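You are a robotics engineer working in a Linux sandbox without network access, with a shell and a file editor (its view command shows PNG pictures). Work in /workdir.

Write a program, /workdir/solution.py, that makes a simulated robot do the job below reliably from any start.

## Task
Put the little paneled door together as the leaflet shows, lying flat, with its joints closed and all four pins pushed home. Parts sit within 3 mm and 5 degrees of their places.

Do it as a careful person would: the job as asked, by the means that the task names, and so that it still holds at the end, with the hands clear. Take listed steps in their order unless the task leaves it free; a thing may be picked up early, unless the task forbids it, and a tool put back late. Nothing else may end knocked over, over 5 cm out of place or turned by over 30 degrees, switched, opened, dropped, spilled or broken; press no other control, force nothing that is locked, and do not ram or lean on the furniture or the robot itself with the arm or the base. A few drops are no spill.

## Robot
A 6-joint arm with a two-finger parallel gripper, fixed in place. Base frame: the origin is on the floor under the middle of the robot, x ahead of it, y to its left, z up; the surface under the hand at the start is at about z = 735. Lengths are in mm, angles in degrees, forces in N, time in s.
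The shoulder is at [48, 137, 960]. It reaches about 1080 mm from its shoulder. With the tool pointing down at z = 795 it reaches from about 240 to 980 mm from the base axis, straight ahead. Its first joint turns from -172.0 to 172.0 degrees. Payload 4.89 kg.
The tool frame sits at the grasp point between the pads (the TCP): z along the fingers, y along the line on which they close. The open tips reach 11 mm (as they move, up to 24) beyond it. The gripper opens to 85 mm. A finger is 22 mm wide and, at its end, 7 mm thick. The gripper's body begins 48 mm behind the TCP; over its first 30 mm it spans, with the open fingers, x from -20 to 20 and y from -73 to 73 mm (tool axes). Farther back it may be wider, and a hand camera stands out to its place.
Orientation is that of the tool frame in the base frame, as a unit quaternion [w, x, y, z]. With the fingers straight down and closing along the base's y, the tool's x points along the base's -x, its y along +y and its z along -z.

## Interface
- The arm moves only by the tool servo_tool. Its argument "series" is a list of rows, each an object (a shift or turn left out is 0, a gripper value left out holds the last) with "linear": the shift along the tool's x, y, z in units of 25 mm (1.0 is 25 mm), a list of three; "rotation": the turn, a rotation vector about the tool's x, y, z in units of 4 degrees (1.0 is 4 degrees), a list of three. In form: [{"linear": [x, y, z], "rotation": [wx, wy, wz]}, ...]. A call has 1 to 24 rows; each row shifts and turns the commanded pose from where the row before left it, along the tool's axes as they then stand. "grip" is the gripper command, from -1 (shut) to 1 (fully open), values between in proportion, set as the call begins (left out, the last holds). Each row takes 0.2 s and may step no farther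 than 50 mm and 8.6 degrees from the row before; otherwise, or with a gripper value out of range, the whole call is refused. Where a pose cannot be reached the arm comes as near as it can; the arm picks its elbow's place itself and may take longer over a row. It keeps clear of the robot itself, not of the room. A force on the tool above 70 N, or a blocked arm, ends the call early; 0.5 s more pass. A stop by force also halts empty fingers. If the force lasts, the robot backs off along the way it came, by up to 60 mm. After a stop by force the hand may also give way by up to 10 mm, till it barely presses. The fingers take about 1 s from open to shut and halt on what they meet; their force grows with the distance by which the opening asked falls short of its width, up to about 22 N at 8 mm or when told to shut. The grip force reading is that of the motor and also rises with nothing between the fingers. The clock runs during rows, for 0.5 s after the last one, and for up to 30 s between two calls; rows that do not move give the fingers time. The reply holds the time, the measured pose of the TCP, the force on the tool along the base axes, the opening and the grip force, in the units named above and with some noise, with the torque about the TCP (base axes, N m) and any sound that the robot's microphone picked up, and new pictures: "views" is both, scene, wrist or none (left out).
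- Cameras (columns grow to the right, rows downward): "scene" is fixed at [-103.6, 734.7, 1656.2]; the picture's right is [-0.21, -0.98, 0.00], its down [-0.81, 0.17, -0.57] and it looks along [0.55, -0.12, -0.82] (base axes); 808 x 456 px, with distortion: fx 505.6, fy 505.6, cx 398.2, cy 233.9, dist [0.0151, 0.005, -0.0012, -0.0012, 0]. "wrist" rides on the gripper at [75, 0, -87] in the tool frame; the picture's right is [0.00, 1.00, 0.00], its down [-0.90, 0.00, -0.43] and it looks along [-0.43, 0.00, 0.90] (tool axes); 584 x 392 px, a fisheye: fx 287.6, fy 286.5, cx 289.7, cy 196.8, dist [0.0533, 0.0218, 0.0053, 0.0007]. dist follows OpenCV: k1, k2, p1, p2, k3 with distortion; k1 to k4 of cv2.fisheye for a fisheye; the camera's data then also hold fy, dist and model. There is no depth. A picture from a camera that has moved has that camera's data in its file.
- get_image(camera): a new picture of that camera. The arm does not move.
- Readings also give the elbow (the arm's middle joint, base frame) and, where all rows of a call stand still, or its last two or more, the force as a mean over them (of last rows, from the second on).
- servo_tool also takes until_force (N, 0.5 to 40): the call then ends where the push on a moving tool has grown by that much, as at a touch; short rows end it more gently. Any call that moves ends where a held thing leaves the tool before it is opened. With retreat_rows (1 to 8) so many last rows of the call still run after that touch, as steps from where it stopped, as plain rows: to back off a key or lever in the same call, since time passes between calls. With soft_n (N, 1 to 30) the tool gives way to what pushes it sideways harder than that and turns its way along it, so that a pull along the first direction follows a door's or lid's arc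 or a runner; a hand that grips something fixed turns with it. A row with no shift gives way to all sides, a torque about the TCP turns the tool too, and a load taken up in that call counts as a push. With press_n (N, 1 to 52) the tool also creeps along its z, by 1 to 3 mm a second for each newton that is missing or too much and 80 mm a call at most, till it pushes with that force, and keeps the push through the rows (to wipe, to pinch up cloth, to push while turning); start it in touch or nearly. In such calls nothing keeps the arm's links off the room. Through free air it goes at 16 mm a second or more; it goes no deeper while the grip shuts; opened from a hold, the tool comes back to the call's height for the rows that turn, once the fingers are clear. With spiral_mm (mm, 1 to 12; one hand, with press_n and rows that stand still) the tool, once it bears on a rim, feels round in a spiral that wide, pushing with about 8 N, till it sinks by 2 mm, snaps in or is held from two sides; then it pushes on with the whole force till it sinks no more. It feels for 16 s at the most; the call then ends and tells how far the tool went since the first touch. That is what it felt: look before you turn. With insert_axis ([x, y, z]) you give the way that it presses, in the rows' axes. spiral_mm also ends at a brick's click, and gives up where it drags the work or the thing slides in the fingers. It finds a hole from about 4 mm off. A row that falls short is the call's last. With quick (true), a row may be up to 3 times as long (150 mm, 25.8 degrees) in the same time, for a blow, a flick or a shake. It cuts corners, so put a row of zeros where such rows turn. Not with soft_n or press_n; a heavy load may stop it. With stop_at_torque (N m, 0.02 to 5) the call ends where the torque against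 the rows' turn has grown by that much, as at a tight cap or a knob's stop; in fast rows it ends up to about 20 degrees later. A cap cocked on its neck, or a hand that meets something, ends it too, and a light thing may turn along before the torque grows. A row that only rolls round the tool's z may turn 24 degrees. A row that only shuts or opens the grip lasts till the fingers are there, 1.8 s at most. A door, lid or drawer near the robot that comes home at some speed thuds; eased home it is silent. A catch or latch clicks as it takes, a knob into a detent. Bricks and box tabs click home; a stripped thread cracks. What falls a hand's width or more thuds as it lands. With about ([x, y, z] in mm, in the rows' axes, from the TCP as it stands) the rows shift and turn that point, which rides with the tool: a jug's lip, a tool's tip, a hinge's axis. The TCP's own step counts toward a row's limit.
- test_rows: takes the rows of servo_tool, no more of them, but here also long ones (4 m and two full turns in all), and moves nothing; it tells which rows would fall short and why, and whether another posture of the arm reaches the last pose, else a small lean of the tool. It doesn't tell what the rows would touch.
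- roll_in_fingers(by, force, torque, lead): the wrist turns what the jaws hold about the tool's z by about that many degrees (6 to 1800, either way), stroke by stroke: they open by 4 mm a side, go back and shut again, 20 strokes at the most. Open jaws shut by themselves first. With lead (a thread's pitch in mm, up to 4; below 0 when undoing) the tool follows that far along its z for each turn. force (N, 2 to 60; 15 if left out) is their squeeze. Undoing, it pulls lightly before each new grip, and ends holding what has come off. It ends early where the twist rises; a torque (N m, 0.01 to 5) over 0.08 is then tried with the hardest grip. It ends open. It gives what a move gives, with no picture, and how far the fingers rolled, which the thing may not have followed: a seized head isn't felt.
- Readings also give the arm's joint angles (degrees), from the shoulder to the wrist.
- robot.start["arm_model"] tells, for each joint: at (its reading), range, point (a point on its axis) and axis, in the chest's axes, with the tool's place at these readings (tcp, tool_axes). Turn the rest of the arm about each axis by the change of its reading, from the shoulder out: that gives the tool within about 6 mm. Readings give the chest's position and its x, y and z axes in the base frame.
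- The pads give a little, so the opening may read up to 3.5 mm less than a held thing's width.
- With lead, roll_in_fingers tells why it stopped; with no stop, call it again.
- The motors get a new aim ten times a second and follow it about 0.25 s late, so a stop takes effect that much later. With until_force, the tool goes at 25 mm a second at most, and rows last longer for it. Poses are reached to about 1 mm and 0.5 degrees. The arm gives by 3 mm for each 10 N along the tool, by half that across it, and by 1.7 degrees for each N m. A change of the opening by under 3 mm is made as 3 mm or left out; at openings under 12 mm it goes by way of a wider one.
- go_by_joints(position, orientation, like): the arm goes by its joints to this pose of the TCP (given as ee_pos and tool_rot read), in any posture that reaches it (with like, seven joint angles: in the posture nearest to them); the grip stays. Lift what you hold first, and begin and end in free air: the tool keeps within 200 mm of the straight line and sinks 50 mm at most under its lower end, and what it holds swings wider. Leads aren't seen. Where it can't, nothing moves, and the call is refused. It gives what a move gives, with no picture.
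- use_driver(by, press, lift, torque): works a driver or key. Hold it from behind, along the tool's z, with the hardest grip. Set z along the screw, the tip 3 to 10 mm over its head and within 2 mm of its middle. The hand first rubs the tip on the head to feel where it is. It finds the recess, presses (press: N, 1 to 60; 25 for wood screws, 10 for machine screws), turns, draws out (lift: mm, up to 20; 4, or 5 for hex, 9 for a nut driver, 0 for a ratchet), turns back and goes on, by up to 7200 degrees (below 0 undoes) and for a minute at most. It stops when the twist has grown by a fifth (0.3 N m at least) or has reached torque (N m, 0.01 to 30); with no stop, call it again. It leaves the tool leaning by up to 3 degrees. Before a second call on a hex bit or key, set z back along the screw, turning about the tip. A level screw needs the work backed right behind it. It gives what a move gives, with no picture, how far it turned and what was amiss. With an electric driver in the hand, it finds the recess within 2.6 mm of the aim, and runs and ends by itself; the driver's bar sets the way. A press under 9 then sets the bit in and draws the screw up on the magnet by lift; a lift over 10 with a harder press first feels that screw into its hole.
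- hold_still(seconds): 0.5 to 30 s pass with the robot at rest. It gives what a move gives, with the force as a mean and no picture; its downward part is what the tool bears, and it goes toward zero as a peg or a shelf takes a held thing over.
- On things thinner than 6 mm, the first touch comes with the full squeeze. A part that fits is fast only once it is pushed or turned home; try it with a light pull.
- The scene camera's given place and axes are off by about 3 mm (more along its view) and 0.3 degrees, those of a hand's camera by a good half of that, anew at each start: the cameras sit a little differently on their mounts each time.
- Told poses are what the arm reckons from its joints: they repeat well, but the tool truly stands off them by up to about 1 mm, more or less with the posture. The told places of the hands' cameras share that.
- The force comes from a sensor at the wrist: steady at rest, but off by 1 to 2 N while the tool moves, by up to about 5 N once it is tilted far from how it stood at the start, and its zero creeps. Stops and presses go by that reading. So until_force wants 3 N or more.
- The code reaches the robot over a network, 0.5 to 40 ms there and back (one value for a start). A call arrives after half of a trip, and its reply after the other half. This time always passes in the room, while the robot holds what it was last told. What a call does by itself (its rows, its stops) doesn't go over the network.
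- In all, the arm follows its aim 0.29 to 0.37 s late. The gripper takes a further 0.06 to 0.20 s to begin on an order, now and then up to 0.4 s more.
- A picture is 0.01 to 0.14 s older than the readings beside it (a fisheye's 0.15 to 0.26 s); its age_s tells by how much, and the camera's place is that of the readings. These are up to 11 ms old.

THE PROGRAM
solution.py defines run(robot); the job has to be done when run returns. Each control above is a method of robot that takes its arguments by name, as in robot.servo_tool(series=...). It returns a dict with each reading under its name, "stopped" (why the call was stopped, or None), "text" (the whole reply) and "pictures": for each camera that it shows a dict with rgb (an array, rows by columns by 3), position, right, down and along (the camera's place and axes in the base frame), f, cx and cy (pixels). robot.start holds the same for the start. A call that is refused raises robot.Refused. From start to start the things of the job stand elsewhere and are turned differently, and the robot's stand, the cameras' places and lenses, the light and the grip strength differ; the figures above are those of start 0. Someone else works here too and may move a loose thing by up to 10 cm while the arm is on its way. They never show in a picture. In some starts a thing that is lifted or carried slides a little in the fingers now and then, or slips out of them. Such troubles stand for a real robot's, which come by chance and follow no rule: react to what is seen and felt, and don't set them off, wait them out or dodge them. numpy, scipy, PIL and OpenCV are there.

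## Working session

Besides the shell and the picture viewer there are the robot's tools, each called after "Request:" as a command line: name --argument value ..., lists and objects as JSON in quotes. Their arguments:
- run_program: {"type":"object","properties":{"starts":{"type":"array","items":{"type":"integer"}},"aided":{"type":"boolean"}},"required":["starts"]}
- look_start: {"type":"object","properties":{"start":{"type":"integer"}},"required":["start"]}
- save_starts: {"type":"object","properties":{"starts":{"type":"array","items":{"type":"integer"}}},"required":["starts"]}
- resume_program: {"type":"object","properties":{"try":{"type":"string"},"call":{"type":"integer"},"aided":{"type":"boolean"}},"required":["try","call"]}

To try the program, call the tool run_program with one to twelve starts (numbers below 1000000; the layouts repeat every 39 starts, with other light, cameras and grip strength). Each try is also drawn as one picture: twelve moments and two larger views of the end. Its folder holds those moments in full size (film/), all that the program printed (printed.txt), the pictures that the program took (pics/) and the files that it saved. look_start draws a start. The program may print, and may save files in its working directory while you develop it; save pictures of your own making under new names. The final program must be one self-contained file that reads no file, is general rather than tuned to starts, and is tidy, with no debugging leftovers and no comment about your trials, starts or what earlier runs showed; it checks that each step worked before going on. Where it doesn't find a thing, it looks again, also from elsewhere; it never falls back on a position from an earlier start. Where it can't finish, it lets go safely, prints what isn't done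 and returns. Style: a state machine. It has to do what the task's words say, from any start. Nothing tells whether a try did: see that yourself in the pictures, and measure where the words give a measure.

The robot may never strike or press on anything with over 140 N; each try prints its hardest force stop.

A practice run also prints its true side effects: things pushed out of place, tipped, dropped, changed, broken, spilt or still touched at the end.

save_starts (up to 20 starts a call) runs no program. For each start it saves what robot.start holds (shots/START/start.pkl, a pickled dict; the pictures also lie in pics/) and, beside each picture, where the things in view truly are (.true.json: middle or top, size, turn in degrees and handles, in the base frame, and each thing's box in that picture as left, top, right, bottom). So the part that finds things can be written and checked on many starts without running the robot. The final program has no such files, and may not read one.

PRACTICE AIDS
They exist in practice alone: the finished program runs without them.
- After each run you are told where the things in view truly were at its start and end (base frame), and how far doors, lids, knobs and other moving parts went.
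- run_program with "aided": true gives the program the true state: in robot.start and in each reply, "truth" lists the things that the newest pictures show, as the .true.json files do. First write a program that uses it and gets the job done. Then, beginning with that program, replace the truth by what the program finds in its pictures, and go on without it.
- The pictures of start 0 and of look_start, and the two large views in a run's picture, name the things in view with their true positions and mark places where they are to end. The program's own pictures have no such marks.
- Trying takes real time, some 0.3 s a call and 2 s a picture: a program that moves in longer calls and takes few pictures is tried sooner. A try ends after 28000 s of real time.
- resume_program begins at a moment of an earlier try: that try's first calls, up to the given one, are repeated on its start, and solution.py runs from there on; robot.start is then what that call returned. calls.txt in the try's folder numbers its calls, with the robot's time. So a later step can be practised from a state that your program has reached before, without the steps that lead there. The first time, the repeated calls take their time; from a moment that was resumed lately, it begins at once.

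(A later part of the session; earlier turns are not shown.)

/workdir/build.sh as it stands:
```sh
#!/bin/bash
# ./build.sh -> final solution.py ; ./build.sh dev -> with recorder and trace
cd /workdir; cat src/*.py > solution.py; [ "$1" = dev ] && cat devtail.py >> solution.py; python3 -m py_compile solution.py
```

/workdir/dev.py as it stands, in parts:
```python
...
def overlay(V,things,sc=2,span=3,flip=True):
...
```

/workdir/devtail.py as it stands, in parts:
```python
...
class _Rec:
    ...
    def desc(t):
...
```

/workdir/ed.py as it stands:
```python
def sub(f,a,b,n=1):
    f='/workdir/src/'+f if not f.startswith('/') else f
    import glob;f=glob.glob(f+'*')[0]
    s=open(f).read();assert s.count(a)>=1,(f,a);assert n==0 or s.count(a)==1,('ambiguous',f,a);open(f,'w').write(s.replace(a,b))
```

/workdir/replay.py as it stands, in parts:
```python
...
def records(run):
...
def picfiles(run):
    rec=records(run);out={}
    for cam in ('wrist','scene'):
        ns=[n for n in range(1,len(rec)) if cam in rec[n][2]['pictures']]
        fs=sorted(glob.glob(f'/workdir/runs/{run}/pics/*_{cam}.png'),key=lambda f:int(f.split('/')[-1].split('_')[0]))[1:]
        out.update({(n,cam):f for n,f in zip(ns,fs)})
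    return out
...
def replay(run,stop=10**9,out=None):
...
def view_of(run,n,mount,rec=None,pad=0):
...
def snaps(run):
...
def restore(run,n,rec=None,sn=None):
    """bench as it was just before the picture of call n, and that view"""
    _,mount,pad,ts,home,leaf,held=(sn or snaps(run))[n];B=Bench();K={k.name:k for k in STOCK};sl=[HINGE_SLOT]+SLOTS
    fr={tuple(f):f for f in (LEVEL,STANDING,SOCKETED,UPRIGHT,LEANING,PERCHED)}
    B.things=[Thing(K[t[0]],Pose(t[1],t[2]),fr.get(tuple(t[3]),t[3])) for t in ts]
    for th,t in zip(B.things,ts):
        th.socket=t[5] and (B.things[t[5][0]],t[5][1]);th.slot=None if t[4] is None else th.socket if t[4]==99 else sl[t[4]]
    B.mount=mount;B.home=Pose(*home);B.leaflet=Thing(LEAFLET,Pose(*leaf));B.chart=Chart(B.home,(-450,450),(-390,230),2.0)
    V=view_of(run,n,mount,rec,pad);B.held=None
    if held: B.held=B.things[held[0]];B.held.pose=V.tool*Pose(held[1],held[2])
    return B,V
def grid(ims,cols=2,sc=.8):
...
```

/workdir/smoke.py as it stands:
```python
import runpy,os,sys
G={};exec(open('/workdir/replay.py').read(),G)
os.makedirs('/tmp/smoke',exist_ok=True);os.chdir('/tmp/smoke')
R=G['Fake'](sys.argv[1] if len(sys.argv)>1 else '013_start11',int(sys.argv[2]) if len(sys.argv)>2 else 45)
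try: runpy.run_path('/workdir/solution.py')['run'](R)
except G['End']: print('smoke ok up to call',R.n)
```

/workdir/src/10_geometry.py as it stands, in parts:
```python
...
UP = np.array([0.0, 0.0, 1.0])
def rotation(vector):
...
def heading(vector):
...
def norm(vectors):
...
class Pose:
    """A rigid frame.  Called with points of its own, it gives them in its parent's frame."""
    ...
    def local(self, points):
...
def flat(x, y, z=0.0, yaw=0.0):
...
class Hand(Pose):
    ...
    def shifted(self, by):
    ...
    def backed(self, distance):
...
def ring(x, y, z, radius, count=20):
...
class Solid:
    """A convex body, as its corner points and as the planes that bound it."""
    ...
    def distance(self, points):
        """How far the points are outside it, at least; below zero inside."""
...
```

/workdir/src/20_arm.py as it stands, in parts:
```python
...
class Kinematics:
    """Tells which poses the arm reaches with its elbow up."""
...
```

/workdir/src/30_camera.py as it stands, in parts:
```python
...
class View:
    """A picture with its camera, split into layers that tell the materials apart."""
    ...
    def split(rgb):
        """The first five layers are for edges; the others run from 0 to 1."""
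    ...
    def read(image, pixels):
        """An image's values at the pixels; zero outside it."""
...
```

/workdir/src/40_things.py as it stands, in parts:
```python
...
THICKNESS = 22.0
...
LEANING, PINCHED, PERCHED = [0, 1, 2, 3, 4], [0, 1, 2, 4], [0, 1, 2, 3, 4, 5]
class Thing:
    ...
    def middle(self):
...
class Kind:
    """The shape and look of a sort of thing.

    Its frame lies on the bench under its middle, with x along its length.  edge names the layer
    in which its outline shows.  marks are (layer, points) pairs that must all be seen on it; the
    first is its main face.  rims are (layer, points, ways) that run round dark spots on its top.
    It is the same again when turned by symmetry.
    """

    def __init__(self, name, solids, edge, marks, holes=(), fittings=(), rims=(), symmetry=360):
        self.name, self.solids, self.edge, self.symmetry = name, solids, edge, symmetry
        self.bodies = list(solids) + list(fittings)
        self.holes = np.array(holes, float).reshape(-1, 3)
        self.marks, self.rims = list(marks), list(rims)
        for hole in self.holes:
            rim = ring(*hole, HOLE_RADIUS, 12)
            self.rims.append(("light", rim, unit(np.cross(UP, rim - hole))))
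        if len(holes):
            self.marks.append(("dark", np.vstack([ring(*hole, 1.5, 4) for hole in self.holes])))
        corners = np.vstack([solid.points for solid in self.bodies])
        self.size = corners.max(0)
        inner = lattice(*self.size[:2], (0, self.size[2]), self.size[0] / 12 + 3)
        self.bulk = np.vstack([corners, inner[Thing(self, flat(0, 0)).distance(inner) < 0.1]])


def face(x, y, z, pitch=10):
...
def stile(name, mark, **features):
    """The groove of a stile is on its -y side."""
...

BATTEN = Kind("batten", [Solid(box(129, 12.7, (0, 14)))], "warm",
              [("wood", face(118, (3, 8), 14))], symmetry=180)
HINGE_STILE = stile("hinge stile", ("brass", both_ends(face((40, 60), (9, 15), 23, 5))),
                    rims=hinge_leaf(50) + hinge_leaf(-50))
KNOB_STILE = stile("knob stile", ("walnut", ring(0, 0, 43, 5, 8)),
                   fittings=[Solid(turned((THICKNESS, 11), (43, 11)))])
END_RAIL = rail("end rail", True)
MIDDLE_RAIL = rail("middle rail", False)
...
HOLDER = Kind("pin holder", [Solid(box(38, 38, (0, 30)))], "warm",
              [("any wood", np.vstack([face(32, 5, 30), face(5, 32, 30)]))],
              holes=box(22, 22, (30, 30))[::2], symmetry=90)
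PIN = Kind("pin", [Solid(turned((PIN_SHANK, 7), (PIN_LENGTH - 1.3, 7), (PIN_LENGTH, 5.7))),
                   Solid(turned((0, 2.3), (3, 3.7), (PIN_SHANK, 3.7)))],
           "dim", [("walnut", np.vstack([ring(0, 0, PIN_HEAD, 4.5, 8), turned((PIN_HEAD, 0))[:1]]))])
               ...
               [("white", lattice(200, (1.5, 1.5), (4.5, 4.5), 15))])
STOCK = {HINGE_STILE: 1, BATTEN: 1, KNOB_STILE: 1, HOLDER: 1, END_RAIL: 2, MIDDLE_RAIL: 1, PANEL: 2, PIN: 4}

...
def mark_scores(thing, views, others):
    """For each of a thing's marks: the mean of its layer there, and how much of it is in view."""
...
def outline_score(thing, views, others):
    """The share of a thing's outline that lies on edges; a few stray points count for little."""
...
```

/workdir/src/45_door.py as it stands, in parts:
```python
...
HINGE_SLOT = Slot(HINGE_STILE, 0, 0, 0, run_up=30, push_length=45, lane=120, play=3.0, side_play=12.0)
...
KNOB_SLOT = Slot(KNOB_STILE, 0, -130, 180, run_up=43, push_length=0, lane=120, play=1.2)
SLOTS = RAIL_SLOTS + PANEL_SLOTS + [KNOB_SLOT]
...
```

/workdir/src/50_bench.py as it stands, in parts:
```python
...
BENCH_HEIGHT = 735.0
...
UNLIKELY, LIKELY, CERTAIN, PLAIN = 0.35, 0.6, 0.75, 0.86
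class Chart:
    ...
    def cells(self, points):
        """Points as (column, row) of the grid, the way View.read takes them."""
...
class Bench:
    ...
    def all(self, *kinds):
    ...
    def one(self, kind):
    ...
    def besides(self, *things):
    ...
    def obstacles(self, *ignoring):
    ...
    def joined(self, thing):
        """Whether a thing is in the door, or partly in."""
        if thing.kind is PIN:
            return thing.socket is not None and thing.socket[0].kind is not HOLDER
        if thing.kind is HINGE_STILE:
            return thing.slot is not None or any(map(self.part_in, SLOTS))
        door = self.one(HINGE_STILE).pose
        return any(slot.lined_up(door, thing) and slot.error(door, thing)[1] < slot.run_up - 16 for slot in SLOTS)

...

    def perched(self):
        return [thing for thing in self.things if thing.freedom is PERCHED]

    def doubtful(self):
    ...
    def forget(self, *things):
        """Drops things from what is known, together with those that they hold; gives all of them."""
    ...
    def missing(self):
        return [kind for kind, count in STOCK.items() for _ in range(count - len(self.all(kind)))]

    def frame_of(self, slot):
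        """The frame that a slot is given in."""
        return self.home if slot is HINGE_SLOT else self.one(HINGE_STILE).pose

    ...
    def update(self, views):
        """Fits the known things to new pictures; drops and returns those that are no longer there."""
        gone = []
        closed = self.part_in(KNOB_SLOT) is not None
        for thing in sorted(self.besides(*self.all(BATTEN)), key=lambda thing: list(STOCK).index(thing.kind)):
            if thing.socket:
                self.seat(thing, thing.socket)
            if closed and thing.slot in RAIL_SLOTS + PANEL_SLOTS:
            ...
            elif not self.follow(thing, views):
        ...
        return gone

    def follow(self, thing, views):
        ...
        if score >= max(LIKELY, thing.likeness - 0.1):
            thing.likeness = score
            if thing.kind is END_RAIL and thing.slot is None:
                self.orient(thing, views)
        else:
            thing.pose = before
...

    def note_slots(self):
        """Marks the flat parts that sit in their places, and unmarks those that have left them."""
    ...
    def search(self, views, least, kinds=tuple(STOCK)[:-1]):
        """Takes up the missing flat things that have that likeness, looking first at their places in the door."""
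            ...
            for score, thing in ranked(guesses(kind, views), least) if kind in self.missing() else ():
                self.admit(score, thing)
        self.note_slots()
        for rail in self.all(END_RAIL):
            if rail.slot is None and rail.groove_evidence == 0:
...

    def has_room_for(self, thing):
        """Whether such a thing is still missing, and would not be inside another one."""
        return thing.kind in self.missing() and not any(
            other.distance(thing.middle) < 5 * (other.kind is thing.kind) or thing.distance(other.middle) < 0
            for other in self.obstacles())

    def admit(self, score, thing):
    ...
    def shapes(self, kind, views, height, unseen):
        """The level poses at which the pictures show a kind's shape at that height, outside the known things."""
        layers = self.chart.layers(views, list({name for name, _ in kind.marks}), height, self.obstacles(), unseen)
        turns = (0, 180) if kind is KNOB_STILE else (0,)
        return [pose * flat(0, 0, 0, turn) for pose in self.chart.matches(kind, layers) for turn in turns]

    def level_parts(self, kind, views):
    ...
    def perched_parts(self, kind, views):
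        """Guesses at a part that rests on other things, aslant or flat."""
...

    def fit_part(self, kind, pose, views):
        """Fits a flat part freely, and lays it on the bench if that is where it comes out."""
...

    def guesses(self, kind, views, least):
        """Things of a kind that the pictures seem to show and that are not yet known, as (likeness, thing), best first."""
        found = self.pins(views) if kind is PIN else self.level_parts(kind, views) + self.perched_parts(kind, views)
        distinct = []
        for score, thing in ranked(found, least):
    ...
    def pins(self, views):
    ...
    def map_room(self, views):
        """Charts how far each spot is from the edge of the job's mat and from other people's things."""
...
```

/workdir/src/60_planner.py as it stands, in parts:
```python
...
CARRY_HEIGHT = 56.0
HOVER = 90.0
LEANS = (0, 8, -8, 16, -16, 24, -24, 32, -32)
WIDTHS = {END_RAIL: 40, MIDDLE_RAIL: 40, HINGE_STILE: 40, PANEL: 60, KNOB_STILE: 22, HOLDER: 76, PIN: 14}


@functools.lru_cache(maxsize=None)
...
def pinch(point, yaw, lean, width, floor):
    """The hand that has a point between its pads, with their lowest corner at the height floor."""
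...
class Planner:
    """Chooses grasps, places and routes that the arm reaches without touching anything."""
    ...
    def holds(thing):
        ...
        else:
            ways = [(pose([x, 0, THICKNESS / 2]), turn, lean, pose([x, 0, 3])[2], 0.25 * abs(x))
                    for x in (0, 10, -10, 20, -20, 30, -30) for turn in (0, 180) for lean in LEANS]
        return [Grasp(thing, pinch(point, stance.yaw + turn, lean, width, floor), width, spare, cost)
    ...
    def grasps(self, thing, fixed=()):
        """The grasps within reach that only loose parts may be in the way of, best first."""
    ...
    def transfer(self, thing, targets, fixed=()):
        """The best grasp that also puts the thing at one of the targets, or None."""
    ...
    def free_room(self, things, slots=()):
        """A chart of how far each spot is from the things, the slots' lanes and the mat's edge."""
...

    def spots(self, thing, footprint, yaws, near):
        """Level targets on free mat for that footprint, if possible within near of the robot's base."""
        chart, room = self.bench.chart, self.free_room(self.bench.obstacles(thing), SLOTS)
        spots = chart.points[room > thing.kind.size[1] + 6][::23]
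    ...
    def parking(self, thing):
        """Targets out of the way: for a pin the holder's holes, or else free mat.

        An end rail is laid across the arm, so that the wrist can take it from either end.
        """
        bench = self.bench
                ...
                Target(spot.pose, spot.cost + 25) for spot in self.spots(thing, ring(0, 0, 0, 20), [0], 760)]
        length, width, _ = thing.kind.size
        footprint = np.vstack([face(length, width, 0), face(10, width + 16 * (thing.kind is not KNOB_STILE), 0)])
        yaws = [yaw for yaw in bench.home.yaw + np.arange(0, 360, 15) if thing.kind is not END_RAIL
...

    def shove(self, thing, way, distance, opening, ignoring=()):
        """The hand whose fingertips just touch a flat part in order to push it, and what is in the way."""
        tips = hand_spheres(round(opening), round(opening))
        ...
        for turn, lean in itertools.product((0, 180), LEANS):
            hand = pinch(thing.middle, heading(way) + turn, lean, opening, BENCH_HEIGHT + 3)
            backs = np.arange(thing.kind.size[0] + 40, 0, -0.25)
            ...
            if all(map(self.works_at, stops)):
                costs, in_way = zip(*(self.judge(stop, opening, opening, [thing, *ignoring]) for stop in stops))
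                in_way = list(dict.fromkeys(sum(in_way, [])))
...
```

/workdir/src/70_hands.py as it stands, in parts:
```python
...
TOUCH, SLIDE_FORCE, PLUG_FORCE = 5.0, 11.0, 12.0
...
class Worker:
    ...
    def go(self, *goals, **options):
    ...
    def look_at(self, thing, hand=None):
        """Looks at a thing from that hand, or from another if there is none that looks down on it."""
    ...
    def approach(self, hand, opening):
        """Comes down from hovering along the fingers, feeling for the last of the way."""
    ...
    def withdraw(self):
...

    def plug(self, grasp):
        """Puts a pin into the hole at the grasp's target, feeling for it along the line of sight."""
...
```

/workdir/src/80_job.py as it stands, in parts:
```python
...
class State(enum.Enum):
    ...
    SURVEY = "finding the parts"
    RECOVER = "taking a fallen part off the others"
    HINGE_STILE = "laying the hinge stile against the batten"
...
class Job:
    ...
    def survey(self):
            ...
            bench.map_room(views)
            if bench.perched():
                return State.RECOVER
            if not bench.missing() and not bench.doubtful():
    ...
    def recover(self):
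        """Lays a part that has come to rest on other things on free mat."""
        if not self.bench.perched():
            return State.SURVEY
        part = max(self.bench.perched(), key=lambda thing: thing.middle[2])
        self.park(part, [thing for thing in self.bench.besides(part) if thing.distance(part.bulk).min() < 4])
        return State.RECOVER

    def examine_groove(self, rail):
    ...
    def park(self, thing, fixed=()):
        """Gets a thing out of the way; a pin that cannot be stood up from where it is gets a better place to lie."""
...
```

View /workdir/v/a.png

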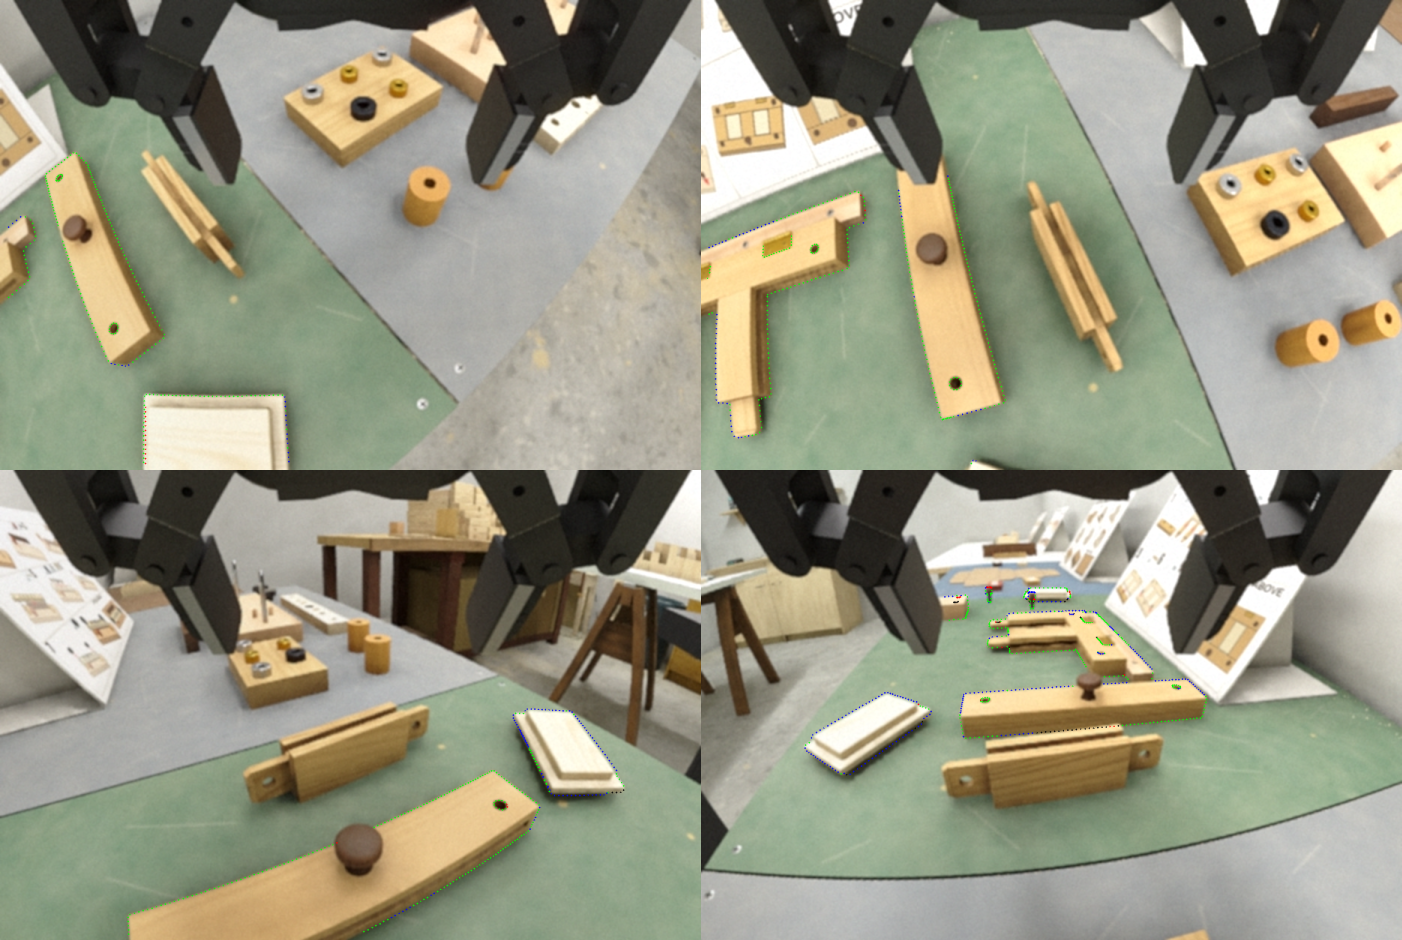

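```bash
cd /workdir && export OMP_NUM_THREADS=1 OPENBLAS_NUM_THREADS=1 && cp -r src src_bak_020 && python3 - <<'E'
exec(open('ed.py').read())
sub('40','''    It is the same again when turned by symmetry.
    """

    def __init__(self, name, solids, edge, marks, holes=(), fittings=(), rims=(), symmetry=360):
        self.name, self.solids, self.edge, self.symmetry = name, solids, edge, symmetry
''','''    It is the same again when turned by symmetry.  part is the kind that it counts as.
    """

    def __init__(self, name, solids, edge, marks, holes=(), fittings=(), rims=(), symmetry=360, part=None):
        self.name, self.solids, self.edge, self.symmetry, self.part = name, solids, edge, symmetry, part or self
''')
sub('40','''BATTEN = Kind(''','''def upended(part):
    """A flat part that stands on its edge, with its back towards +y."""
    turn = Pose([0, THICKNESS / 2, 20], rotation([90, 0, 0]))
    solids, fittings = ([Solid(turn(solid.points)) for solid in group] for group in (part.solids, part.bodies[len(part.solids):]))
    lips = face(part.solids[0].points[:, 0].max() - 7, 7.5, 40, 15)
    knob = [("walnut", turn(ring(0, 0, 39, 10.9, 8)))] * len(fittings)
    return Kind(f"upended {part.name}", solids, "warm", [("wood", lips)] + knob, fittings=fittings,
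                symmetry=360 if fittings else 180, part=part)


BATTEN = Kind(''')
sub('40','''STOCK = {''','''UPENDED = {part: upended(part) for part in (END_RAIL, MIDDLE_RAIL, KNOB_STILE)}
STOCK = {''')
sub('50','''    def perched(self):
        return [thing for thing in self.things if thing.freedom is PERCHED]
''','''    def fallen(self):
        """The flat parts that do not lie flat on the bench."""
        return [thing for thing in self.things if thing.freedom is PERCHED or thing.kind is not thing.kind.part]
''')
sub('50','''        return [kind for kind, count in STOCK.items() for _ in range(count - len(self.all(kind)))]''',
'''        return [kind for kind, count in STOCK.items() for _ in range(count - len(self.all(kind, UPENDED.get(kind))))]''')
sub('50',"list(STOCK).index(thing.kind))","list(STOCK).index(thing.kind.part))")
sub('50','''                self.admit(score, thing)
        self.note_slots()
''','''                self.admit(score, thing)
''')
sub('50','''        """Whether such a thing is still missing, and would not be inside another one."""
        return thing.kind in self.missing() and not any(
            other.distance(thing.middle) < 5 * (other.kind is thing.kind) or thing.distance(other.middle) < 0
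            for other in self.obstacles())
''','''        """Whether such a thing is still missing, and would be no deeper inside another one than a tenon is."""
        return thing.kind.part in self.missing() and not any(
            other.distance(thing.middle) < (5 if other.kind is thing.kind else -4) or thing.distance(other.middle) < -4
            for other in self.obstacles())
''')
sub('50','''            thing.likeness = score

    def joined_parts''','''            thing.likeness = score
            self.note_slots()

    def joined_parts''')
sub('50','''    def fit_part(self''','''    def upended_parts(self, kind, views):
        """Guesses at a part that stands on its edge, or leans from there."""
        return [self.fit_part(UPENDED[kind], pose * Pose([0, 0, 22], rotation([roll, 0, 0])) * flat(0, 0, -20), views)
                for pose in (self.shapes(UPENDED[kind], views, 36, 0.5) if kind in UPENDED else ()) for roll in (0, 22, -22)]

    def fit_part(self''')
sub('50',"turns = (0, 180) if kind is KNOB_STILE else (0,)","turns = (0, 180) if kind.part is KNOB_STILE else (0,)")
sub('50','''        found = self.pins(views) if kind is PIN else self.level_parts(kind, views) + self.perched_parts(kind, views)
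''','''        ways = (self.joined_parts, self.level_parts, self.perched_parts, self.upended_parts)
        found = self.pins(views) if kind is PIN else [guess for way in ways for guess in way(kind, views)]
''')
sub('60','''PANEL: 60, KNOB_STILE: 22, HOLDER: 76, PIN: 14}
''','''PANEL: 60, KNOB_STILE: 22, HOLDER: 76, PIN: 14}
WIDTHS.update(dict.fromkeys(UPENDED.values(), THICKNESS))
''')
sub('60','''            ways = [(pose([x, 0, THICKNESS / 2]), turn, lean, pose([x, 0, 3])[2], 0.25 * abs(x))
                    for x in (0, 10, -10, 20, -20, 30, -30) for turn in (0, 180) for lean in LEANS]''',
'''            top, beside_knob = kind.size[2], 25 * (kind.part is KNOB_STILE)
            ways = [(pose([x, 0, top - 11]), turn, lean, pose([x, 0, top - 19])[2], 0.25 * abs(x))
                    for x in (0, 10, -10, 20, -20, 30, -30) for turn in (0, 180) for lean in LEANS if abs(x) >= beside_knob]''')
sub('60','''        An end rail is laid across the arm, so that the wrist can take it from either end.
''','''        An end rail is laid across the arm, so that the wrist can take it from either end, and an
        upended part gets room to be tipped over.
''')
sub('60','''        length, width, _ = thing.kind.size
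''','''        length, width, _ = thing.kind.size + [0, 42 * (thing.kind in UPENDED.values()), 0]
''')
sub('60','''    def shove(self, thing, way, distance, opening, ignoring=()):
        """The hand whose fingertips just touch a flat part in order to push it, and what is in the way."""''',
'''    def shove(self, thing, way, distance, opening, height=3.0):
        """The hand whose fingertips just touch a flat part at that height to push it, and what is in the way."""''')
sub('60','''            hand = pinch(thing.middle, heading(way) + turn, lean, opening, BENCH_HEIGHT + 3)''',
'''            hand = pinch(thing.middle + (height - 3) * UP, heading(way) + turn, lean, opening, BENCH_HEIGHT + height)''')
sub('60',"opening, opening, [thing, *ignoring])","opening, opening, [thing])")
sub('70','''    def plug(self, grasp):''','''    def tip_over(self, part, hand, way, opening):
        """Tips an upended part onto its back; the fingertips follow the arc of the spot that they touch."""
        self.look_at(part, hand.backed(HOVER))
        self.approach(hand.shifted(-8 * way), opening)
        self.bench.forget(part)
        self.go(*(hand.shifted(ahead * way + up * UP) for ahead, up in ((0, 0), (11, 6), (30, 8))), guard=SLIDE_FORCE, pace=4)
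        self.withdraw()

    def plug(self, grasp):''')
sub('80','''RECOVER = "taking a fallen part off the others"''','''RECOVER = "laying a fallen part flat"''')
sub('80','''            if bench.perched():
                return State.RECOVER''','''            if bench.fallen():
                return State.RECOVER''')
sub('80','''        """Lays a part that has come to rest on other things on free mat."""
        if not self.bench.perched():
            return State.SURVEY
        part = max(self.bench.perched(), key=lambda thing: thing.middle[2])
        self.park(part, [thing for thing in self.bench.besides(part) if thing.distance(part.bulk).min() < 4])
        return State.RECOVER
''','''        """Takes a part that has come to rest on other things, or on its edge, one action further."""
        if not self.bench.fallen():
            return State.SURVEY
        part = max(self.bench.fallen(), key=lambda thing: thing.middle[2])
        if part.freedom is PERCHED or not self.tip_over(part):
            self.park(part, [thing for thing in self.bench.besides(part) if thing.distance(part.bulk).min() < 4])
        return State.RECOVER

    def tip_over(self, part):
        """Tips an upended part over if there is room for that where it stands."""
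        room = self.planner.free_room(self.bench.obstacles(part))
        for turn in range(0, 360, part.kind.symmetry):
            pose = part.pose * flat(0, 0, 0, turn)
            landing = pose(face(part.kind.size[0], (15, 55), 0))
            hand, in_way = self.planner.shove(part, pose.axes[:, 1], 30, 36, height=30)
            if hand and not in_way and View.read(room, self.bench.chart.cells(landing)).min() > 4:
                self.worker.tip_over(part, hand, pose.axes[:, 1], 36)
                return True
        return False
''')
E
cat d2.py; cat dcase.py; cat droptail.py; cat mkdrop.sh
```

```text
exec(open('dcase.py').read())
C=cases();IM=[];done={}
for i in [int(a) for a in sys.argv[1:]]:
    c=C[i];B,Vs,t,_=load(c);Vs=Vs[:7];kind={k.name:k for k in STOCK}[c[3]]
    gone=B.update(Vs);B.search(Vs,PLAIN)
    d=lambda s,x:f"{s:.2f}/t{x.pose.tilt:.0f}/z{x.middle[2]-735:.0f}/e{norm(x.pose([0,0,21.5 if kind is KNOB_STILE else 11])-t['centre']):.0f}"
    t0=time.time();P=[p for p in ranked(B.level_parts(kind,Vs)+B.perched_parts(kind,Vs),.3) if B.has_room_for(p[1])]
    print(i,c[3],'on',c[4],'tilt',t['tilt'],'z',t['centre'][2]-735,[k.name for k in B.missing()],[d(*p) for p in P[:6]],'%.0fs'%(time.time()-t0),flush=True)
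    P and IM.append(overlay(min(Vs,key=lambda V:norm(V.project(P[0][1].middle)-[290,150])),[P[0][1]]+B.things))
grid(IM,3,.45)
exec(open('replay.py').read())
TN={'knob stile':'knob stile','end rail':'drilled end rail','middle rail':'double-grooved rail','panel':'raised panel','pin':'walnut pin'}
def cases():
    out=[]
    for f in sorted(glob.glob('runs/017_*/drops.pkl')):
        for d in pickle.load(open(f,'rb')): out.append((f.split('/')[1],*d))
    return out
def load(c):
    run,n0,n1,a,b,p=c;rec=records(run);sn=snaps(run);ns=[n for n in sn if n0<n<=n1]
    B,_=restore(run,ns[0],rec,sn);Vs=[view_of(run,n,B.mount,rec,sn[n][2]) for n in ns]
    T=[x for V in Vs for x in V.truth or [] if x['name']==TN[a] and 'tilt' in x]
    known=[t for t in B.things if t.kind.name==a]
    T=[x for x in T if all(norm(np.array(x['centre'][:2])-t.pose.p[:2])>8 for t in known)]
    return B,Vs,min(T,key=lambda x:norm(np.array(x['centre'][:2])-p[:2]),default=None),Kinematics(rec[0])
def run(robot):
    R=_Rec(robot);J=Job(R);_trace(J,R,open('trace.txt','w'));W,B,P=J.worker,J.bench,J.planner
    J.MAX_SETBACKS=12;rng=np.random.default_rng(SEED+int(robot.start['ee_pos'][0]*10));left={'flat':NFLAT,'pin':NPIN};lift=W.lift;last=[None]
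    def lifted():
        lift();g=W.grasp;a=g.thing;key='pin' if a.kind is PIN else 'flat'
        if not left[key] or a is last[0] or a.freedom not in (LEVEL,STANDING,SOCKETED) or rng.random()<.3: return
        for k in range(60):
            under=[t for t in B.besides(a) if norm(t.pose.p[:2])<850 and t.kind is not BATTEN and (t.kind is not PIN or key=='flat')]
            b=under[rng.integers(len(under))];d=b.kind.size[:2]+(12 if a.kind is PIN else 15);p=b.pose([*rng.uniform(-d,d),0])
            if not -250<B.home.local(p)[1]<-10: continue
            h=J.arm.aim;h=Hand([p[0],p[1],h.p[2]],h.turn+rng.uniform(-40,40),h.lean)
            if J.arm.kinematics.reaches(h) and min(P.gaps([h],60,None,[a],g.held(a.kind.bulk)).values())>3: break
        else: return
        W.travel(h);J.arm.grip(85);left[key]-=1;J.log('DROP',a.kind.name,'on',b.kind.name,np.round(B.home.local(p)[:2]));W.check_hold()
    W.lift=lifted
    J.run();J.log('END')
#!/bin/bash
cd /workdir; ./build.sh dev; echo "SEED,NFLAT,NPIN=$1,$2,$3" >> solution.py; cat droptail.py >> solution.py
```

```bash
cd /workdir && export OMP_NUM_THREADS=1 OPENBLAS_NUM_THREADS=1 && python3 - <<'E'
exec(open('ed.py').read())
sub('40','''turn(ring(0, 0, 39, 10.9, 8)))]''','''face(3, (-29, -27), 30, 3))]''')
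E
cat > f7.py <<'E'
exec(open('replay.py').read())
run=sys.argv[1];lo,hi=map(int,sys.argv[2:4]);kind=globals()[sys.argv[4]];rec=records(run);sn=snaps(run)
ns=[n for n in sorted(sn) if lo<=n<=hi];print(ns)
B,_=restore(run,ns[0],rec,sn);Vs=[view_of(run,n,B.mount,rec,sn[n][2]) for n in ns]
B.update(Vs);B.search(Vs,PLAIN);print([k.name for k in B.missing()])
t0=time.time();G=B.guesses(kind,Vs,.3);print(time.time()-t0)
for s,t in G: print(round(s,2),t.kind.name,B.home.local(t.pose.p),round(t.pose.tilt),round(t.pose.yaw),B.has_room_for(t),np.round(mark_scores(t,Vs,B.things),2).tolist(),round(outline_score(t,Vs,B.things),2))
t=G[0][1]
grid([overlay(V,[t]+B.things) for V in sorted(Vs,key=lambda V:norm(V.frame.p-t.middle))[:2]],2,.6)
E
python3 f7.py 020_start25 83 99 END_RAIL; ./tr.sh 019_start2 | cut -c1-200 | tail -22
```

```text
[86, 88, 90, 92, 94, 96, 98]
['end rail']
16.939815759658813
1.0 upended end rail [281.02 -85.34   0.  ] 0 43 True [[1.0, 3.5]] 1.0
1.0 end rail [-89.78 -64.5    0.  ] 0 -141 False [[1.0, 5.89], [1.0, 2.7], [0.98, 2.5]] 1.0
0.59 upended end rail [280.38 -77.25   0.  ] 0 43 True [[0.94, 3.43]] 0.59
0.5 end rail [266.89 -86.52  23.7 ] 19 43 True [[0.81, 3.5], [0.54, 3.5], [0.62, 3.5]] 0.5
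0.45 end rail [289.46 -84.25   0.  ] 0 44 True [[0.78, 3.58], [0.6, 3.5], [0.38, 3.5]] 0.45
0.43 upended end rail [ 450.82 -115.88    0.45] 4 -51 True [[0.78, 1.57]] 0.43
0.35 end rail [266.68 -75.3   22.98] 20 44 True [[0.74, 3.36], [0.36, 3.5], [0.44, 3.5]] 0.35
0.34 upended end rail [ 444.96 -207.62    4.6 ] 15 -58 True [[0.63, 1.5]] 0.34
== 019_start2
ca:kno 
[27 DROP knob stile on pin [ 75. -78.]]
[27 SETBACK the knob stile is not in the fingers @ ['bring', 'carry', 'lifted', 'check_hold']]
[43 GONE pin(61.5,-93.4,z0.0,t0) L0.00 err[52.9,44.3,z3.0]]
 ex:pin 
[50 examined 0.90 pin(-3.5,-147.0,z7.0,t90) L- err[-12.1,-9.4,z10.0]]
[65 SETBACK the knob stile is not to be seen @ ['run', 'survey']]
[94 SETBACK the knob stile is not to be seen @ ['run', 'survey']]
[123 SETBACK the knob stile is not to be seen @ ['run', 'survey']]
[152 SETBACK the knob stile is not to be seen @ ['run', 'survey']]
[181 SETBACK the knob stile is not to be seen @ ['run', 'survey']]
[210 SETBACK the knob stile is not to be seen @ ['run', 'survey']]
[239 SETBACK the knob stile is not to be seen @ ['run', 'survey']]
[268 SETBACK the knob stile is not to be seen @ ['run', 'survey']]
[297 SETBACK the knob stile is not to be seen @ ['run', 'survey']]
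[326 SETBACK the knob stile is not to be seen @ ['run', 'survey']]
[355 SETBACK the knob stile is not to be seen @ ['run', 'survey']]
[355 END]
```

```bash
cd /workdir && export OMP_NUM_THREADS=1 OPENBLAS_NUM_THREADS=1 && python3 f7.py 019_start2 66 81 KNOB_STILE
```

```text
[67, 69, 71, 73, 75, 77, 79, 81]
['knob stile']
23.48656392097473
1.0 upended knob stile [ 93.13 -65.89  14.88] 9 72 True [[1.0, 4.13], [0.71, 4.67]] 1.0
0.4 upended knob stile [ 94.01 -70.51   2.14] 11 73 True [[0.85, 4.77], [0.8, 5.0]] 0.4
0.31 knob stile [ 86.89 -55.13  24.94] 7 73 True [[0.52, 4.1], [0.38, 4.0], [0.4, 4.5]] 0.31
```

View /workdir/v/a.png

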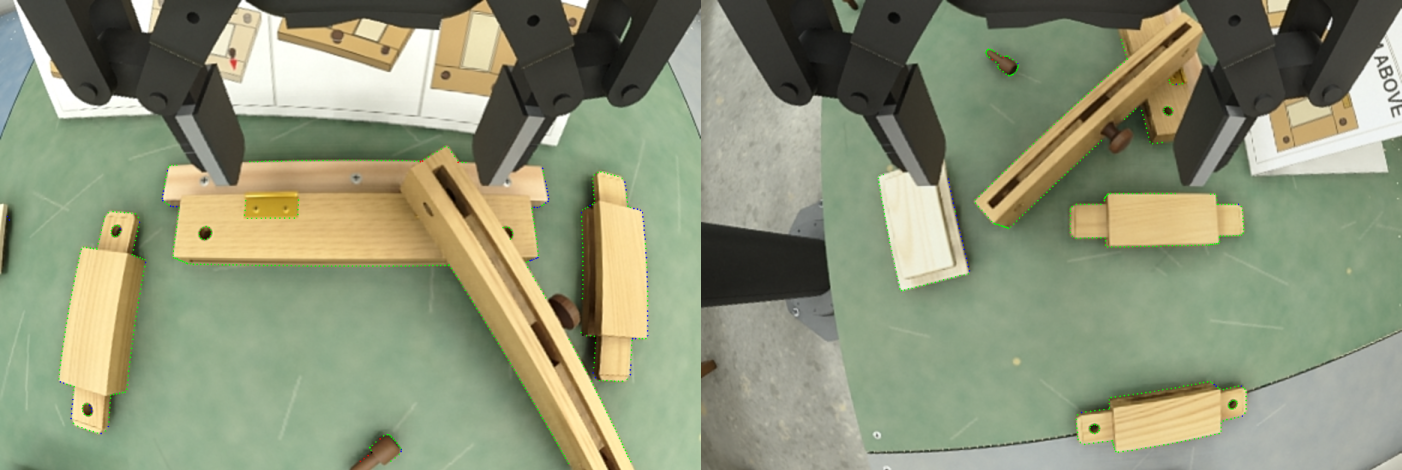

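```bash
cd /workdir && export OMP_NUM_THREADS=1 OPENBLAS_NUM_THREADS=1 && ./build.sh dev && python3 smoke.py 018_start3 30 | tail -3; sed -n 82,86p runs/020_start25/calls.txt | cut -c1-150; sed -n 27,31p runs/019_start2/calls.txt | cut -c1-150
```

```text
smoke ok up to call 30
82 170.5 s servo_tool
83 172.2 s servo_tool
84 173.0 s servo_tool
85 175.7 s servo_tool
86 176.5 s servo_tool
27 71.9 s servo_tool
28 73.4 s servo_tool
29 74.2 s servo_tool
30 76.1 s servo_tool
31 77.0 s servo_tool
```

Request:
resume_program --try "020_start25" --call 84

```text
start 25: the program ran to its end; ended at 864 s after 315 calls; force stops 0; side effects: none; picture: runs/021_start25/film.png
truly, at the start (base frame, mm): knob stile middle [567.0, 404.0, 756.0], turned -136.0 degrees; drilled end rail middle [478.0, 556.0, 746.0], turned -51.0 degrees; drilled end rail middle [818.0, 274.0, 746.0], turned 126.0 degrees; double-grooved rail middle [762.0, 370.0, 746.0], turned -22.0 degrees; raised panel middle [445.0, 804.0, 746.0], turned -61.0 degrees; raised panel middle [588.0, 267.0, 746.0], turned 3.0 degrees; walnut pin middle [463.0, 716.0, 751.0], turned -107.0 degrees; walnut pin middle [344.0, 726.0, 751.0], turned -78.0 degrees; walnut pin middle [237.0, 623.0, 751.0], turned -108.0 degrees; walnut pin middle [351.0, 475.0, 751.0], turned 66.0 degrees; pin holder middle [339.0, 604.0, 750.0], turned -51.0 degrees
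truly, at the end (base frame, mm): knob stile middle [548.0, 494.0, 756.0], turned 129.0 degrees; drilled end rail middle [543.0, 606.0, 746.0], turned -51.0 degrees; drilled end rail middle [655.0, 465.0, 746.0], turned 129.0 degrees; double-grooved rail middle [599.0, 535.0, 746.0], turned -51.0 degrees; raised panel middle [571.0, 571.0, 746.0], turned -51.0 degrees; raised panel middle [628.0, 500.0, 746.0], turned -52.0 degrees; walnut pin middle [702.0, 502.0, 753.0], turned -113.0 degrees; walnut pin middle [589.0, 643.0, 753.0], turned -100.0 degrees; walnut pin middle [609.0, 427.0, 753.0], turned -130.0 degrees; walnut pin middle [496.0, 567.0, 753.0], turned 60.0 degrees; hinge stile middle [650.0, 576.0, 746.0], turned -51.0 degrees; pin holder middle [339.0, 604.0, 750.0], turned -51.0 degrees; leaflet middle [785.0, 706.0, 868.0], turned -51.0 degrees
truly, parts that move: brown mailer right inner wall turns from 90 (shut) to 0 (open) degrees: -0 at the start, -0 to -0 on the way, -0 at the end; brown mailer right lid wing turns from 90 (shut) to 0 (open) degrees: 0 at the start, 0 to 0 on the way, 0 at the end; brown mailer right wall top turns from 90 (shut) to 0 (open) degrees: -0 at the start, -0 to -0 on the way, -0 at the end; brown mailer right outer wall turns from 90 (shut) to 0 (open) degrees: -0 at the start, -0 to -0 on the way, -0 at the end; brown mailer lid turns from 90 (shut) to 0 (open) degrees: -0 at the start, -0 to -0 on the way, -0 at the end; brown mailer right back ear turns from 90 (shut) to 0 (open) degrees: 0 at the start, 0 to 0 on the way, 0 at the end; brown mailer right front ear turns from 90 (shut) to 0 (open) degrees: -0 at the start, -0 to -0 on the way, -0 at the end
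While sliding in the two panels: a move was stopped: stopped in row 4: the held thing left the tool; the commanded pose is now the measured one.
The door is put together.
```

```bash
cd /workdir && ./tr.sh 021_start25 | cut -c1-260; grep -n -A8 "EXAMINE upe" runs/021_start25/trace.txt | cut -c1-160 | head -30; grep -n "move" runs/021_start25/trace.txt | head -4 | cut -c1-160
```

```text
== 021_start25
ex:hin 
[24 examined 0.82 hinge stile(-0.1,0.5,-0.1d) L-]
 ex:upe 
[31 examined 0.99 upended end rail(281.0,-85.0,94.3d) L-]
 ex:end 
[38 examined 1.00 end rail(-90.0,-64.7,89.8d) L-]
 ex:mid 
[45 examined 0.99 middle rail(0.1,-64.5,90.1d) L-]
 ex:upe 
[73 examined 0.99 upended end rail(269.5,-86.1,94.2d) L-]
 ca:end sl:end pl:pin pr:pin pl:pin pr:pin ca:pan sl:pan pu:pan/8 ca:pan 
[200 SETBACK  row 4: the held thing left the tool @ ['bring', 'carry', 'lift', 'go']]
 ca:pan sl:pan pu:pan/8 ca:kno sl:kno pl:pin pr:pin pl:pin pr:pin 
[315 END cpu 114]

3: 24  249s EXAMINE upended end rail(281.2,-85.2,94.4d) L-
4- 31  280s   examined 0.99 upended end rail(281.0,-85.0,94.3d) L-
5- 31  280s EXAMINE end rail(-89.8,-64.7,90.1d) L-
6- 38  299s   examined 1.00 end rail(-90.0,-64.7,89.8d) L-
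7- 38  299s EXAMINE middle rail(0.3,-64.5,90.0d) L-
8- 45  331s   examined 0.99 middle rail(0.1,-64.5,90.1d) L-
9- 45  331s SURVEY mount [ 0.41 -0.03 -1.12  0.01  0.15  0.25] pads -0.1
10- 45  331s       batten(0.0,32.7,0.0d) L1.00 
11- 45  331s       knob stile(191.1,-44.9,-90.0d) L1.00 
--
26: 66  381s EXAMINE upended end rail(269.7,-86.0,94.3d) L-
27- 73  414s   examined 0.99 upended end rail(269.5,-86.1,94.2d) L-
28- 73  414s SURVEY mount [ 0.41 -0.03 -1.12  0.01  0.15  0.25] pads -0.1
29- 73  414s       batten(0.0,32.7,0.0d) L1.00 
30- 73  414s       knob stile(191.2,-45.1,-90.1d) L1.00 
31- 73  414s       pin holder(-215.2,-225.4,0.0d) L1.00 
32- 73  414s       panel(203.8,-239.7,144.9d) L1.00 
33- 73  414s       panel(-305.3,-17.2,80.6d) L1.00 
34- 73  414s       hinge stile(-0.0,0.6,-0.0d) L1.00 SET 
24: 50  347s     move ok miss [-0.1 -0.2  0.2] F [-0. -0. -0.] op36.5
25: 51  350s     move ok miss [ 0.4 -0.1  0.4] F [ 0. -0. -1.] op36.5
43: 78  426s     move ok miss [-0.4 -0.2 -0.6] F [ 0. -1. -1.] op36.5
44: 79  430s     move ok miss [-0.  -0.4 -0.2] F [-0. -1. -0.] op36.5
```

Request:
resume_program --try "019_start2" --call 29

```text
start 2: the program ran to its end; ended at 495 s after 144 calls; force stops 0; side effects: none; picture: runs/022_start2/film.png
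truly, at the start (base frame, mm): knob stile middle [420.0, 489.0, 756.0], turned -134.0 degrees; drilled end rail middle [426.0, 669.0, 746.0], turned 124.0 degrees; drilled end rail middle [749.0, 278.0, 746.0], turned 124.0 degrees; double-grooved rail middle [666.0, 418.0, 746.0], turned -61.0 degrees; raised panel middle [355.0, 830.0, 746.0], turned 50.0 degrees; raised panel middle [495.0, 324.0, 746.0], turned 44.0 degrees; walnut pin middle [364.0, 525.0, 751.0], turned -73.0 degrees; walnut pin middle [543.0, 470.0, 751.0], turned 33.0 degrees; walnut pin middle [283.0, 485.0, 751.0], turned 132.0 degrees; walnut pin middle [280.0, 786.0, 751.0], turned 65.0 degrees; turned spacer middle [688.0, 116.0, 755.0], turned -51.0 degrees; turned spacer middle [721.0, 51.0, 755.0], turned -51.0 degrees; large drill bushing middle [772.0, 159.0, 757.0], turned -51.0 degrees; small drill bushing middle [799.0, 126.0, 757.0], turned -51.0 degrees; bushing holder middle [803.0, 157.0, 748.0], turned -51.0 degrees; medium drill bushing middle [794.0, 203.0, 757.0], turned -51.0 degrees
truly, at the end (base frame, mm): knob stile middle [592.0, 457.0, 771.0], turned -108.0 degrees; drilled end rail middle [426.0, 669.0, 746.0], turned 124.0 degrees; drilled end rail middle [749.0, 278.0, 746.0], turned 124.0 degrees; double-grooved rail middle [666.0, 418.0, 746.0], turned -61.0 degrees; raised panel middle [355.0, 830.0, 746.0], turned 50.0 degrees; raised panel middle [495.0, 324.0, 746.0], turned 44.0 degrees; walnut pin middle [364.0, 525.0, 751.0], turned -73.0 degrees; walnut pin middle [477.0, 484.0, 742.0], turned 78.0 degrees; walnut pin middle [283.0, 485.0, 751.0], turned 132.0 degrees; walnut pin middle [280.0, 786.0, 751.0], turned 65.0 degrees; medium drill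 bushing middle [794.0, 203.0, 757.0], turned -51.0 degrees; large drill bushing middle [772.0, 159.0, 757.0], turned -51.0 degrees; turned spacer middle [688.0, 116.0, 755.0], turned -51.0 degrees; small drill bushing middle [820.0, 170.0, 757.0], turned -51.0 degrees; bushing holder middle [803.0, 157.0, 748.0], turned -51.0 degrees; small drill bushing middle [799.0, 126.0, 757.0], turned -51.0 degrees
truly, parts that move: brown mailer right inner wall turns from 90 (shut) to 0 (open) degrees: -0 at the start, -0 to -0 on the way, -0 at the end; brown mailer right outer wall turns from 90 (shut) to 0 (open) degrees: -0 at the start, -0 to -0 on the way, -0 at the end; brown mailer right front ear turns from 90 (shut) to 0 (open) degrees: -0 at the start, -0 to -0 on the way, -0 at the end; brown mailer right wall top turns from 90 (shut) to 0 (open) degrees: -0 at the start, -0 to -0 on the way, -0 at the end; brown mailer right lid wing turns from 90 (shut) to 0 (open) degrees: 0 at the start, 0 to 0 on the way, 0 at the end
While laying a fallen part flat: list index out of range.
While laying a fallen part flat: there is no way to move the upended knob stile.
While laying a fallen part flat: there is no way to move the upended knob stile.
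While laying a fallen part flat: there is no way to move the upended knob stile.
While laying a fallen part flat: there is no way to move the upended knob stile.
While laying a fallen part flat: there is no way to move the upended knob stile.
Not done: middle rail, end rail, end rail, panel, panel, knob stile, pin, pin, pin, pin
```

```bash
cd /workdir && export OMP_NUM_THREADS=1 OPENBLAS_NUM_THREADS=1 && python3 - <<'E'
exec(open('ed.py').read())
sub('50','''        door = self.one(HINGE_STILE).pose
        return any(''','''        door = self.frame_of(KNOB_SLOT)
        return any(''')
sub('50','''        return self.home if slot is HINGE_SLOT else self.one(HINGE_STILE).pose''','''        return next((stile.pose for stile in self.all(HINGE_STILE) if slot is not HINGE_SLOT), self.home)''')
sub('70',"((0, 0), (11, 6), (30, 8))","((0, 0), (11, 5), (42, 6))")
sub('80',"(15, 55), 0))","(15, 64), 0))")
sub('80',"pose.axes[:, 1], 30, 36, height=30)","pose.axes[:, 1], 42, 36, height=30)")
sub('60',"[0, 42 * (thing","[0, 52 * (thing")
import re
s=open('replay.py').read().replace("K={k.name:k for k in STOCK}","K={k.name:k for k in [*STOCK,*UPENDED.values()]}");open('replay.py','w').write(s)
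E
./tr.sh 022_start2 | cut -c1-200 | head -20; cat > f8.py <<'E'
exec(open('replay.py').read())
J=replay('022_start2',60);B,P=J.bench,J.planner
for t in B.things: print(J.desc(t))
t=B.fallen()[0];fixed=[x for x in B.besides(t) if x.distance(t.bulk).min()<4];print([x.kind.name for x in fixed])
G=P.grasps(t,fixed);T=P.parking(t);print(len(G),len(T),P.transfer(t,T,fixed))
E
python3 f8.py
```

```text
== 022_start2
ex:hin 
[24 examined 0.66 hinge stile(-0.2,-0.3,0.1d) L-]
 ex:pin 
[31 examined 0.91 pin(-3.6,-147.0,z6.9,t90) L-]
 ex:hin 
[53 examined 0.67 hinge stile(-0.2,-0.4,0.0d) L-]
 ex:hin 
[60 examined 0.69 hinge stile(-0.2,-0.3,0.1d) L-]
 ex:hin 
[67 examined 0.37 hinge stile(-100.3,-0.1,-0.0d) L-]
 ex:upe 
[74 examined 0.81 upended knob stile(93.1,-66.0,123.2d,PERCHED z15 t9) L-]
[74 SETBACK IndexError: list index out of range @ ['grasps', 'loose', 'joined', 'one']]
[88 SETBACK there is no way to move the upended knob stile @ ['run', 'recover', 'park', 'bring']]
[102 SETBACK there is no way to move the upended knob stile @ ['run', 'recover', 'park', 'bring']]
[116 SETBACK there is no way to move the upended knob stile @ ['run', 'recover', 'park', 'bring']]
[130 SETBACK there is no way to move the upended knob stile @ ['run', 'recover', 'park', 'bring']]
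[144 SETBACK there is no way to move the upended knob stile @ ['run', 'recover', 'park', 'bring']]
[144 END cpu 150]
While finding the work place: (1, 'scene').
DIVERGED at 2Traceback (most recent call last):
  File "/workdir/f8.py", line 4, in <module>
    t=B.fallen()[0];fixed=[x for x in B.besides(t) if x.distance(t.bulk).min()<4];print([x.kind.name for x in fixed])
      ~~~~~~~~~~^^^
IndexError: list index out of range
```

```bash
cd /workdir && export OMP_NUM_THREADS=1 OPENBLAS_NUM_THREADS=1 && ls runs/022_start2/pics | head -8; ls runs/022_start2/pics | wc -l;  ls runs/020_start25/pics | head -5; python3 - <<'E'
exec(open('replay.py').read())
rec=records('022_start2');print(sum('wrist' in r[2]['pictures'] for r in rec[1:]),rec[0]['pictures'].keys())
E
```

```text
039_scene.json
039_scene.png
041_wrist.json
041_wrist.png
044_wrist.json
044_wrist.png
046_wrist.json
046_wrist.png
138
000_scene.json
000_scene.png
000_wrist.json
000_wrist.png
001_scene.json
68 dict_keys([])
```

```bash
cd /workdir && export OMP_NUM_THREADS=1 OPENBLAS_NUM_THREADS=1 && python3 - <<'E'
s=open('replay.py').read()
s=s.replace("key=lambda f:int(f.split('/')[-1].split('_')[0]))[1:]","key=lambda f:int(f.split('/')[-1].split('_')[0]))[-len(ns):] if ns else []")
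open('replay.py','w').write(s)
E
cat > f8.py <<'E'
exec(open('replay.py').read())
run='022_start2';rec=records(run);sn=snaps(run);ns=[n for n in sn if 74<n<=88]
B,_=restore(run,ns[0],rec,sn);Vs=[view_of(run,n,B.mount,rec,sn[n][2]) for n in ns];B.map_room(Vs);P=Planner(B,Kinematics(rec[0]))
print([t.kind.name for t in B.things])
t=B.fallen()[0];fixed=[x for x in B.besides(t) if x.distance(t.bulk).min()<4];print([x.kind.name for x in fixed])
G=P.grasps(t,fixed);T=P.parking(t);print(len(G),len(T),P.transfer(t,T,fixed))
E
python3 f8.py
```

```text
['batten', 'pin holder', 'end rail', 'end rail', 'middle rail', 'panel', 'panel', 'pin', 'pin', 'pin', 'pin', 'upended knob stile']
[]
62 0 None
```

```bash
cd /workdir && export OMP_NUM_THREADS=1 OPENBLAS_NUM_THREADS=1 && python3 - <<'E'
exec(open('ed.py').read())
sub('60','''    def spots(self, thing, footprint, yaws, near):
        """Level targets on free mat for that footprint, if possible within near of the robot's base."""
        chart, room = self.bench.chart, self.free_room(self.bench.obstacles(thing), SLOTS)''','''    def spots(self, thing, footprint, yaws, near, slots=SLOTS):
        """Level targets for a footprint on free mat beside the slots' lanes, if possible within near of the base."""
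        chart, room = self.bench.chart, self.free_room(self.bench.obstacles(thing), slots)''')
sub('60','''        length, width, _ = thing.kind.size + [0, 52 * (thing.kind in UPENDED.values()), 0]
''','''        length, width, _ = thing.kind.size
        if thing.kind in UPENDED.values():
            return self.spots(thing, face(length, (-32, TIPPING_ROOM), 0), np.arange(0, 360, 15), 800, slots=())
''')
sub('60','''HOVER = 90.0
''','''HOVER = 90.0
TIPPING_ROOM = 64.0
''')
sub('80',"(15, 64), 0))","(15, TIPPING_ROOM), 0))")
E
python3 f8.py && ./build.sh dev
```

```text
['batten', 'pin holder', 'end rail', 'end rail', 'middle rail', 'panel', 'panel', 'pin', 'pin', 'pin', 'pin', 'upended knob stile']
[]
62 10 <__main__.Grasp object at 0x7f7842791bd0>
```

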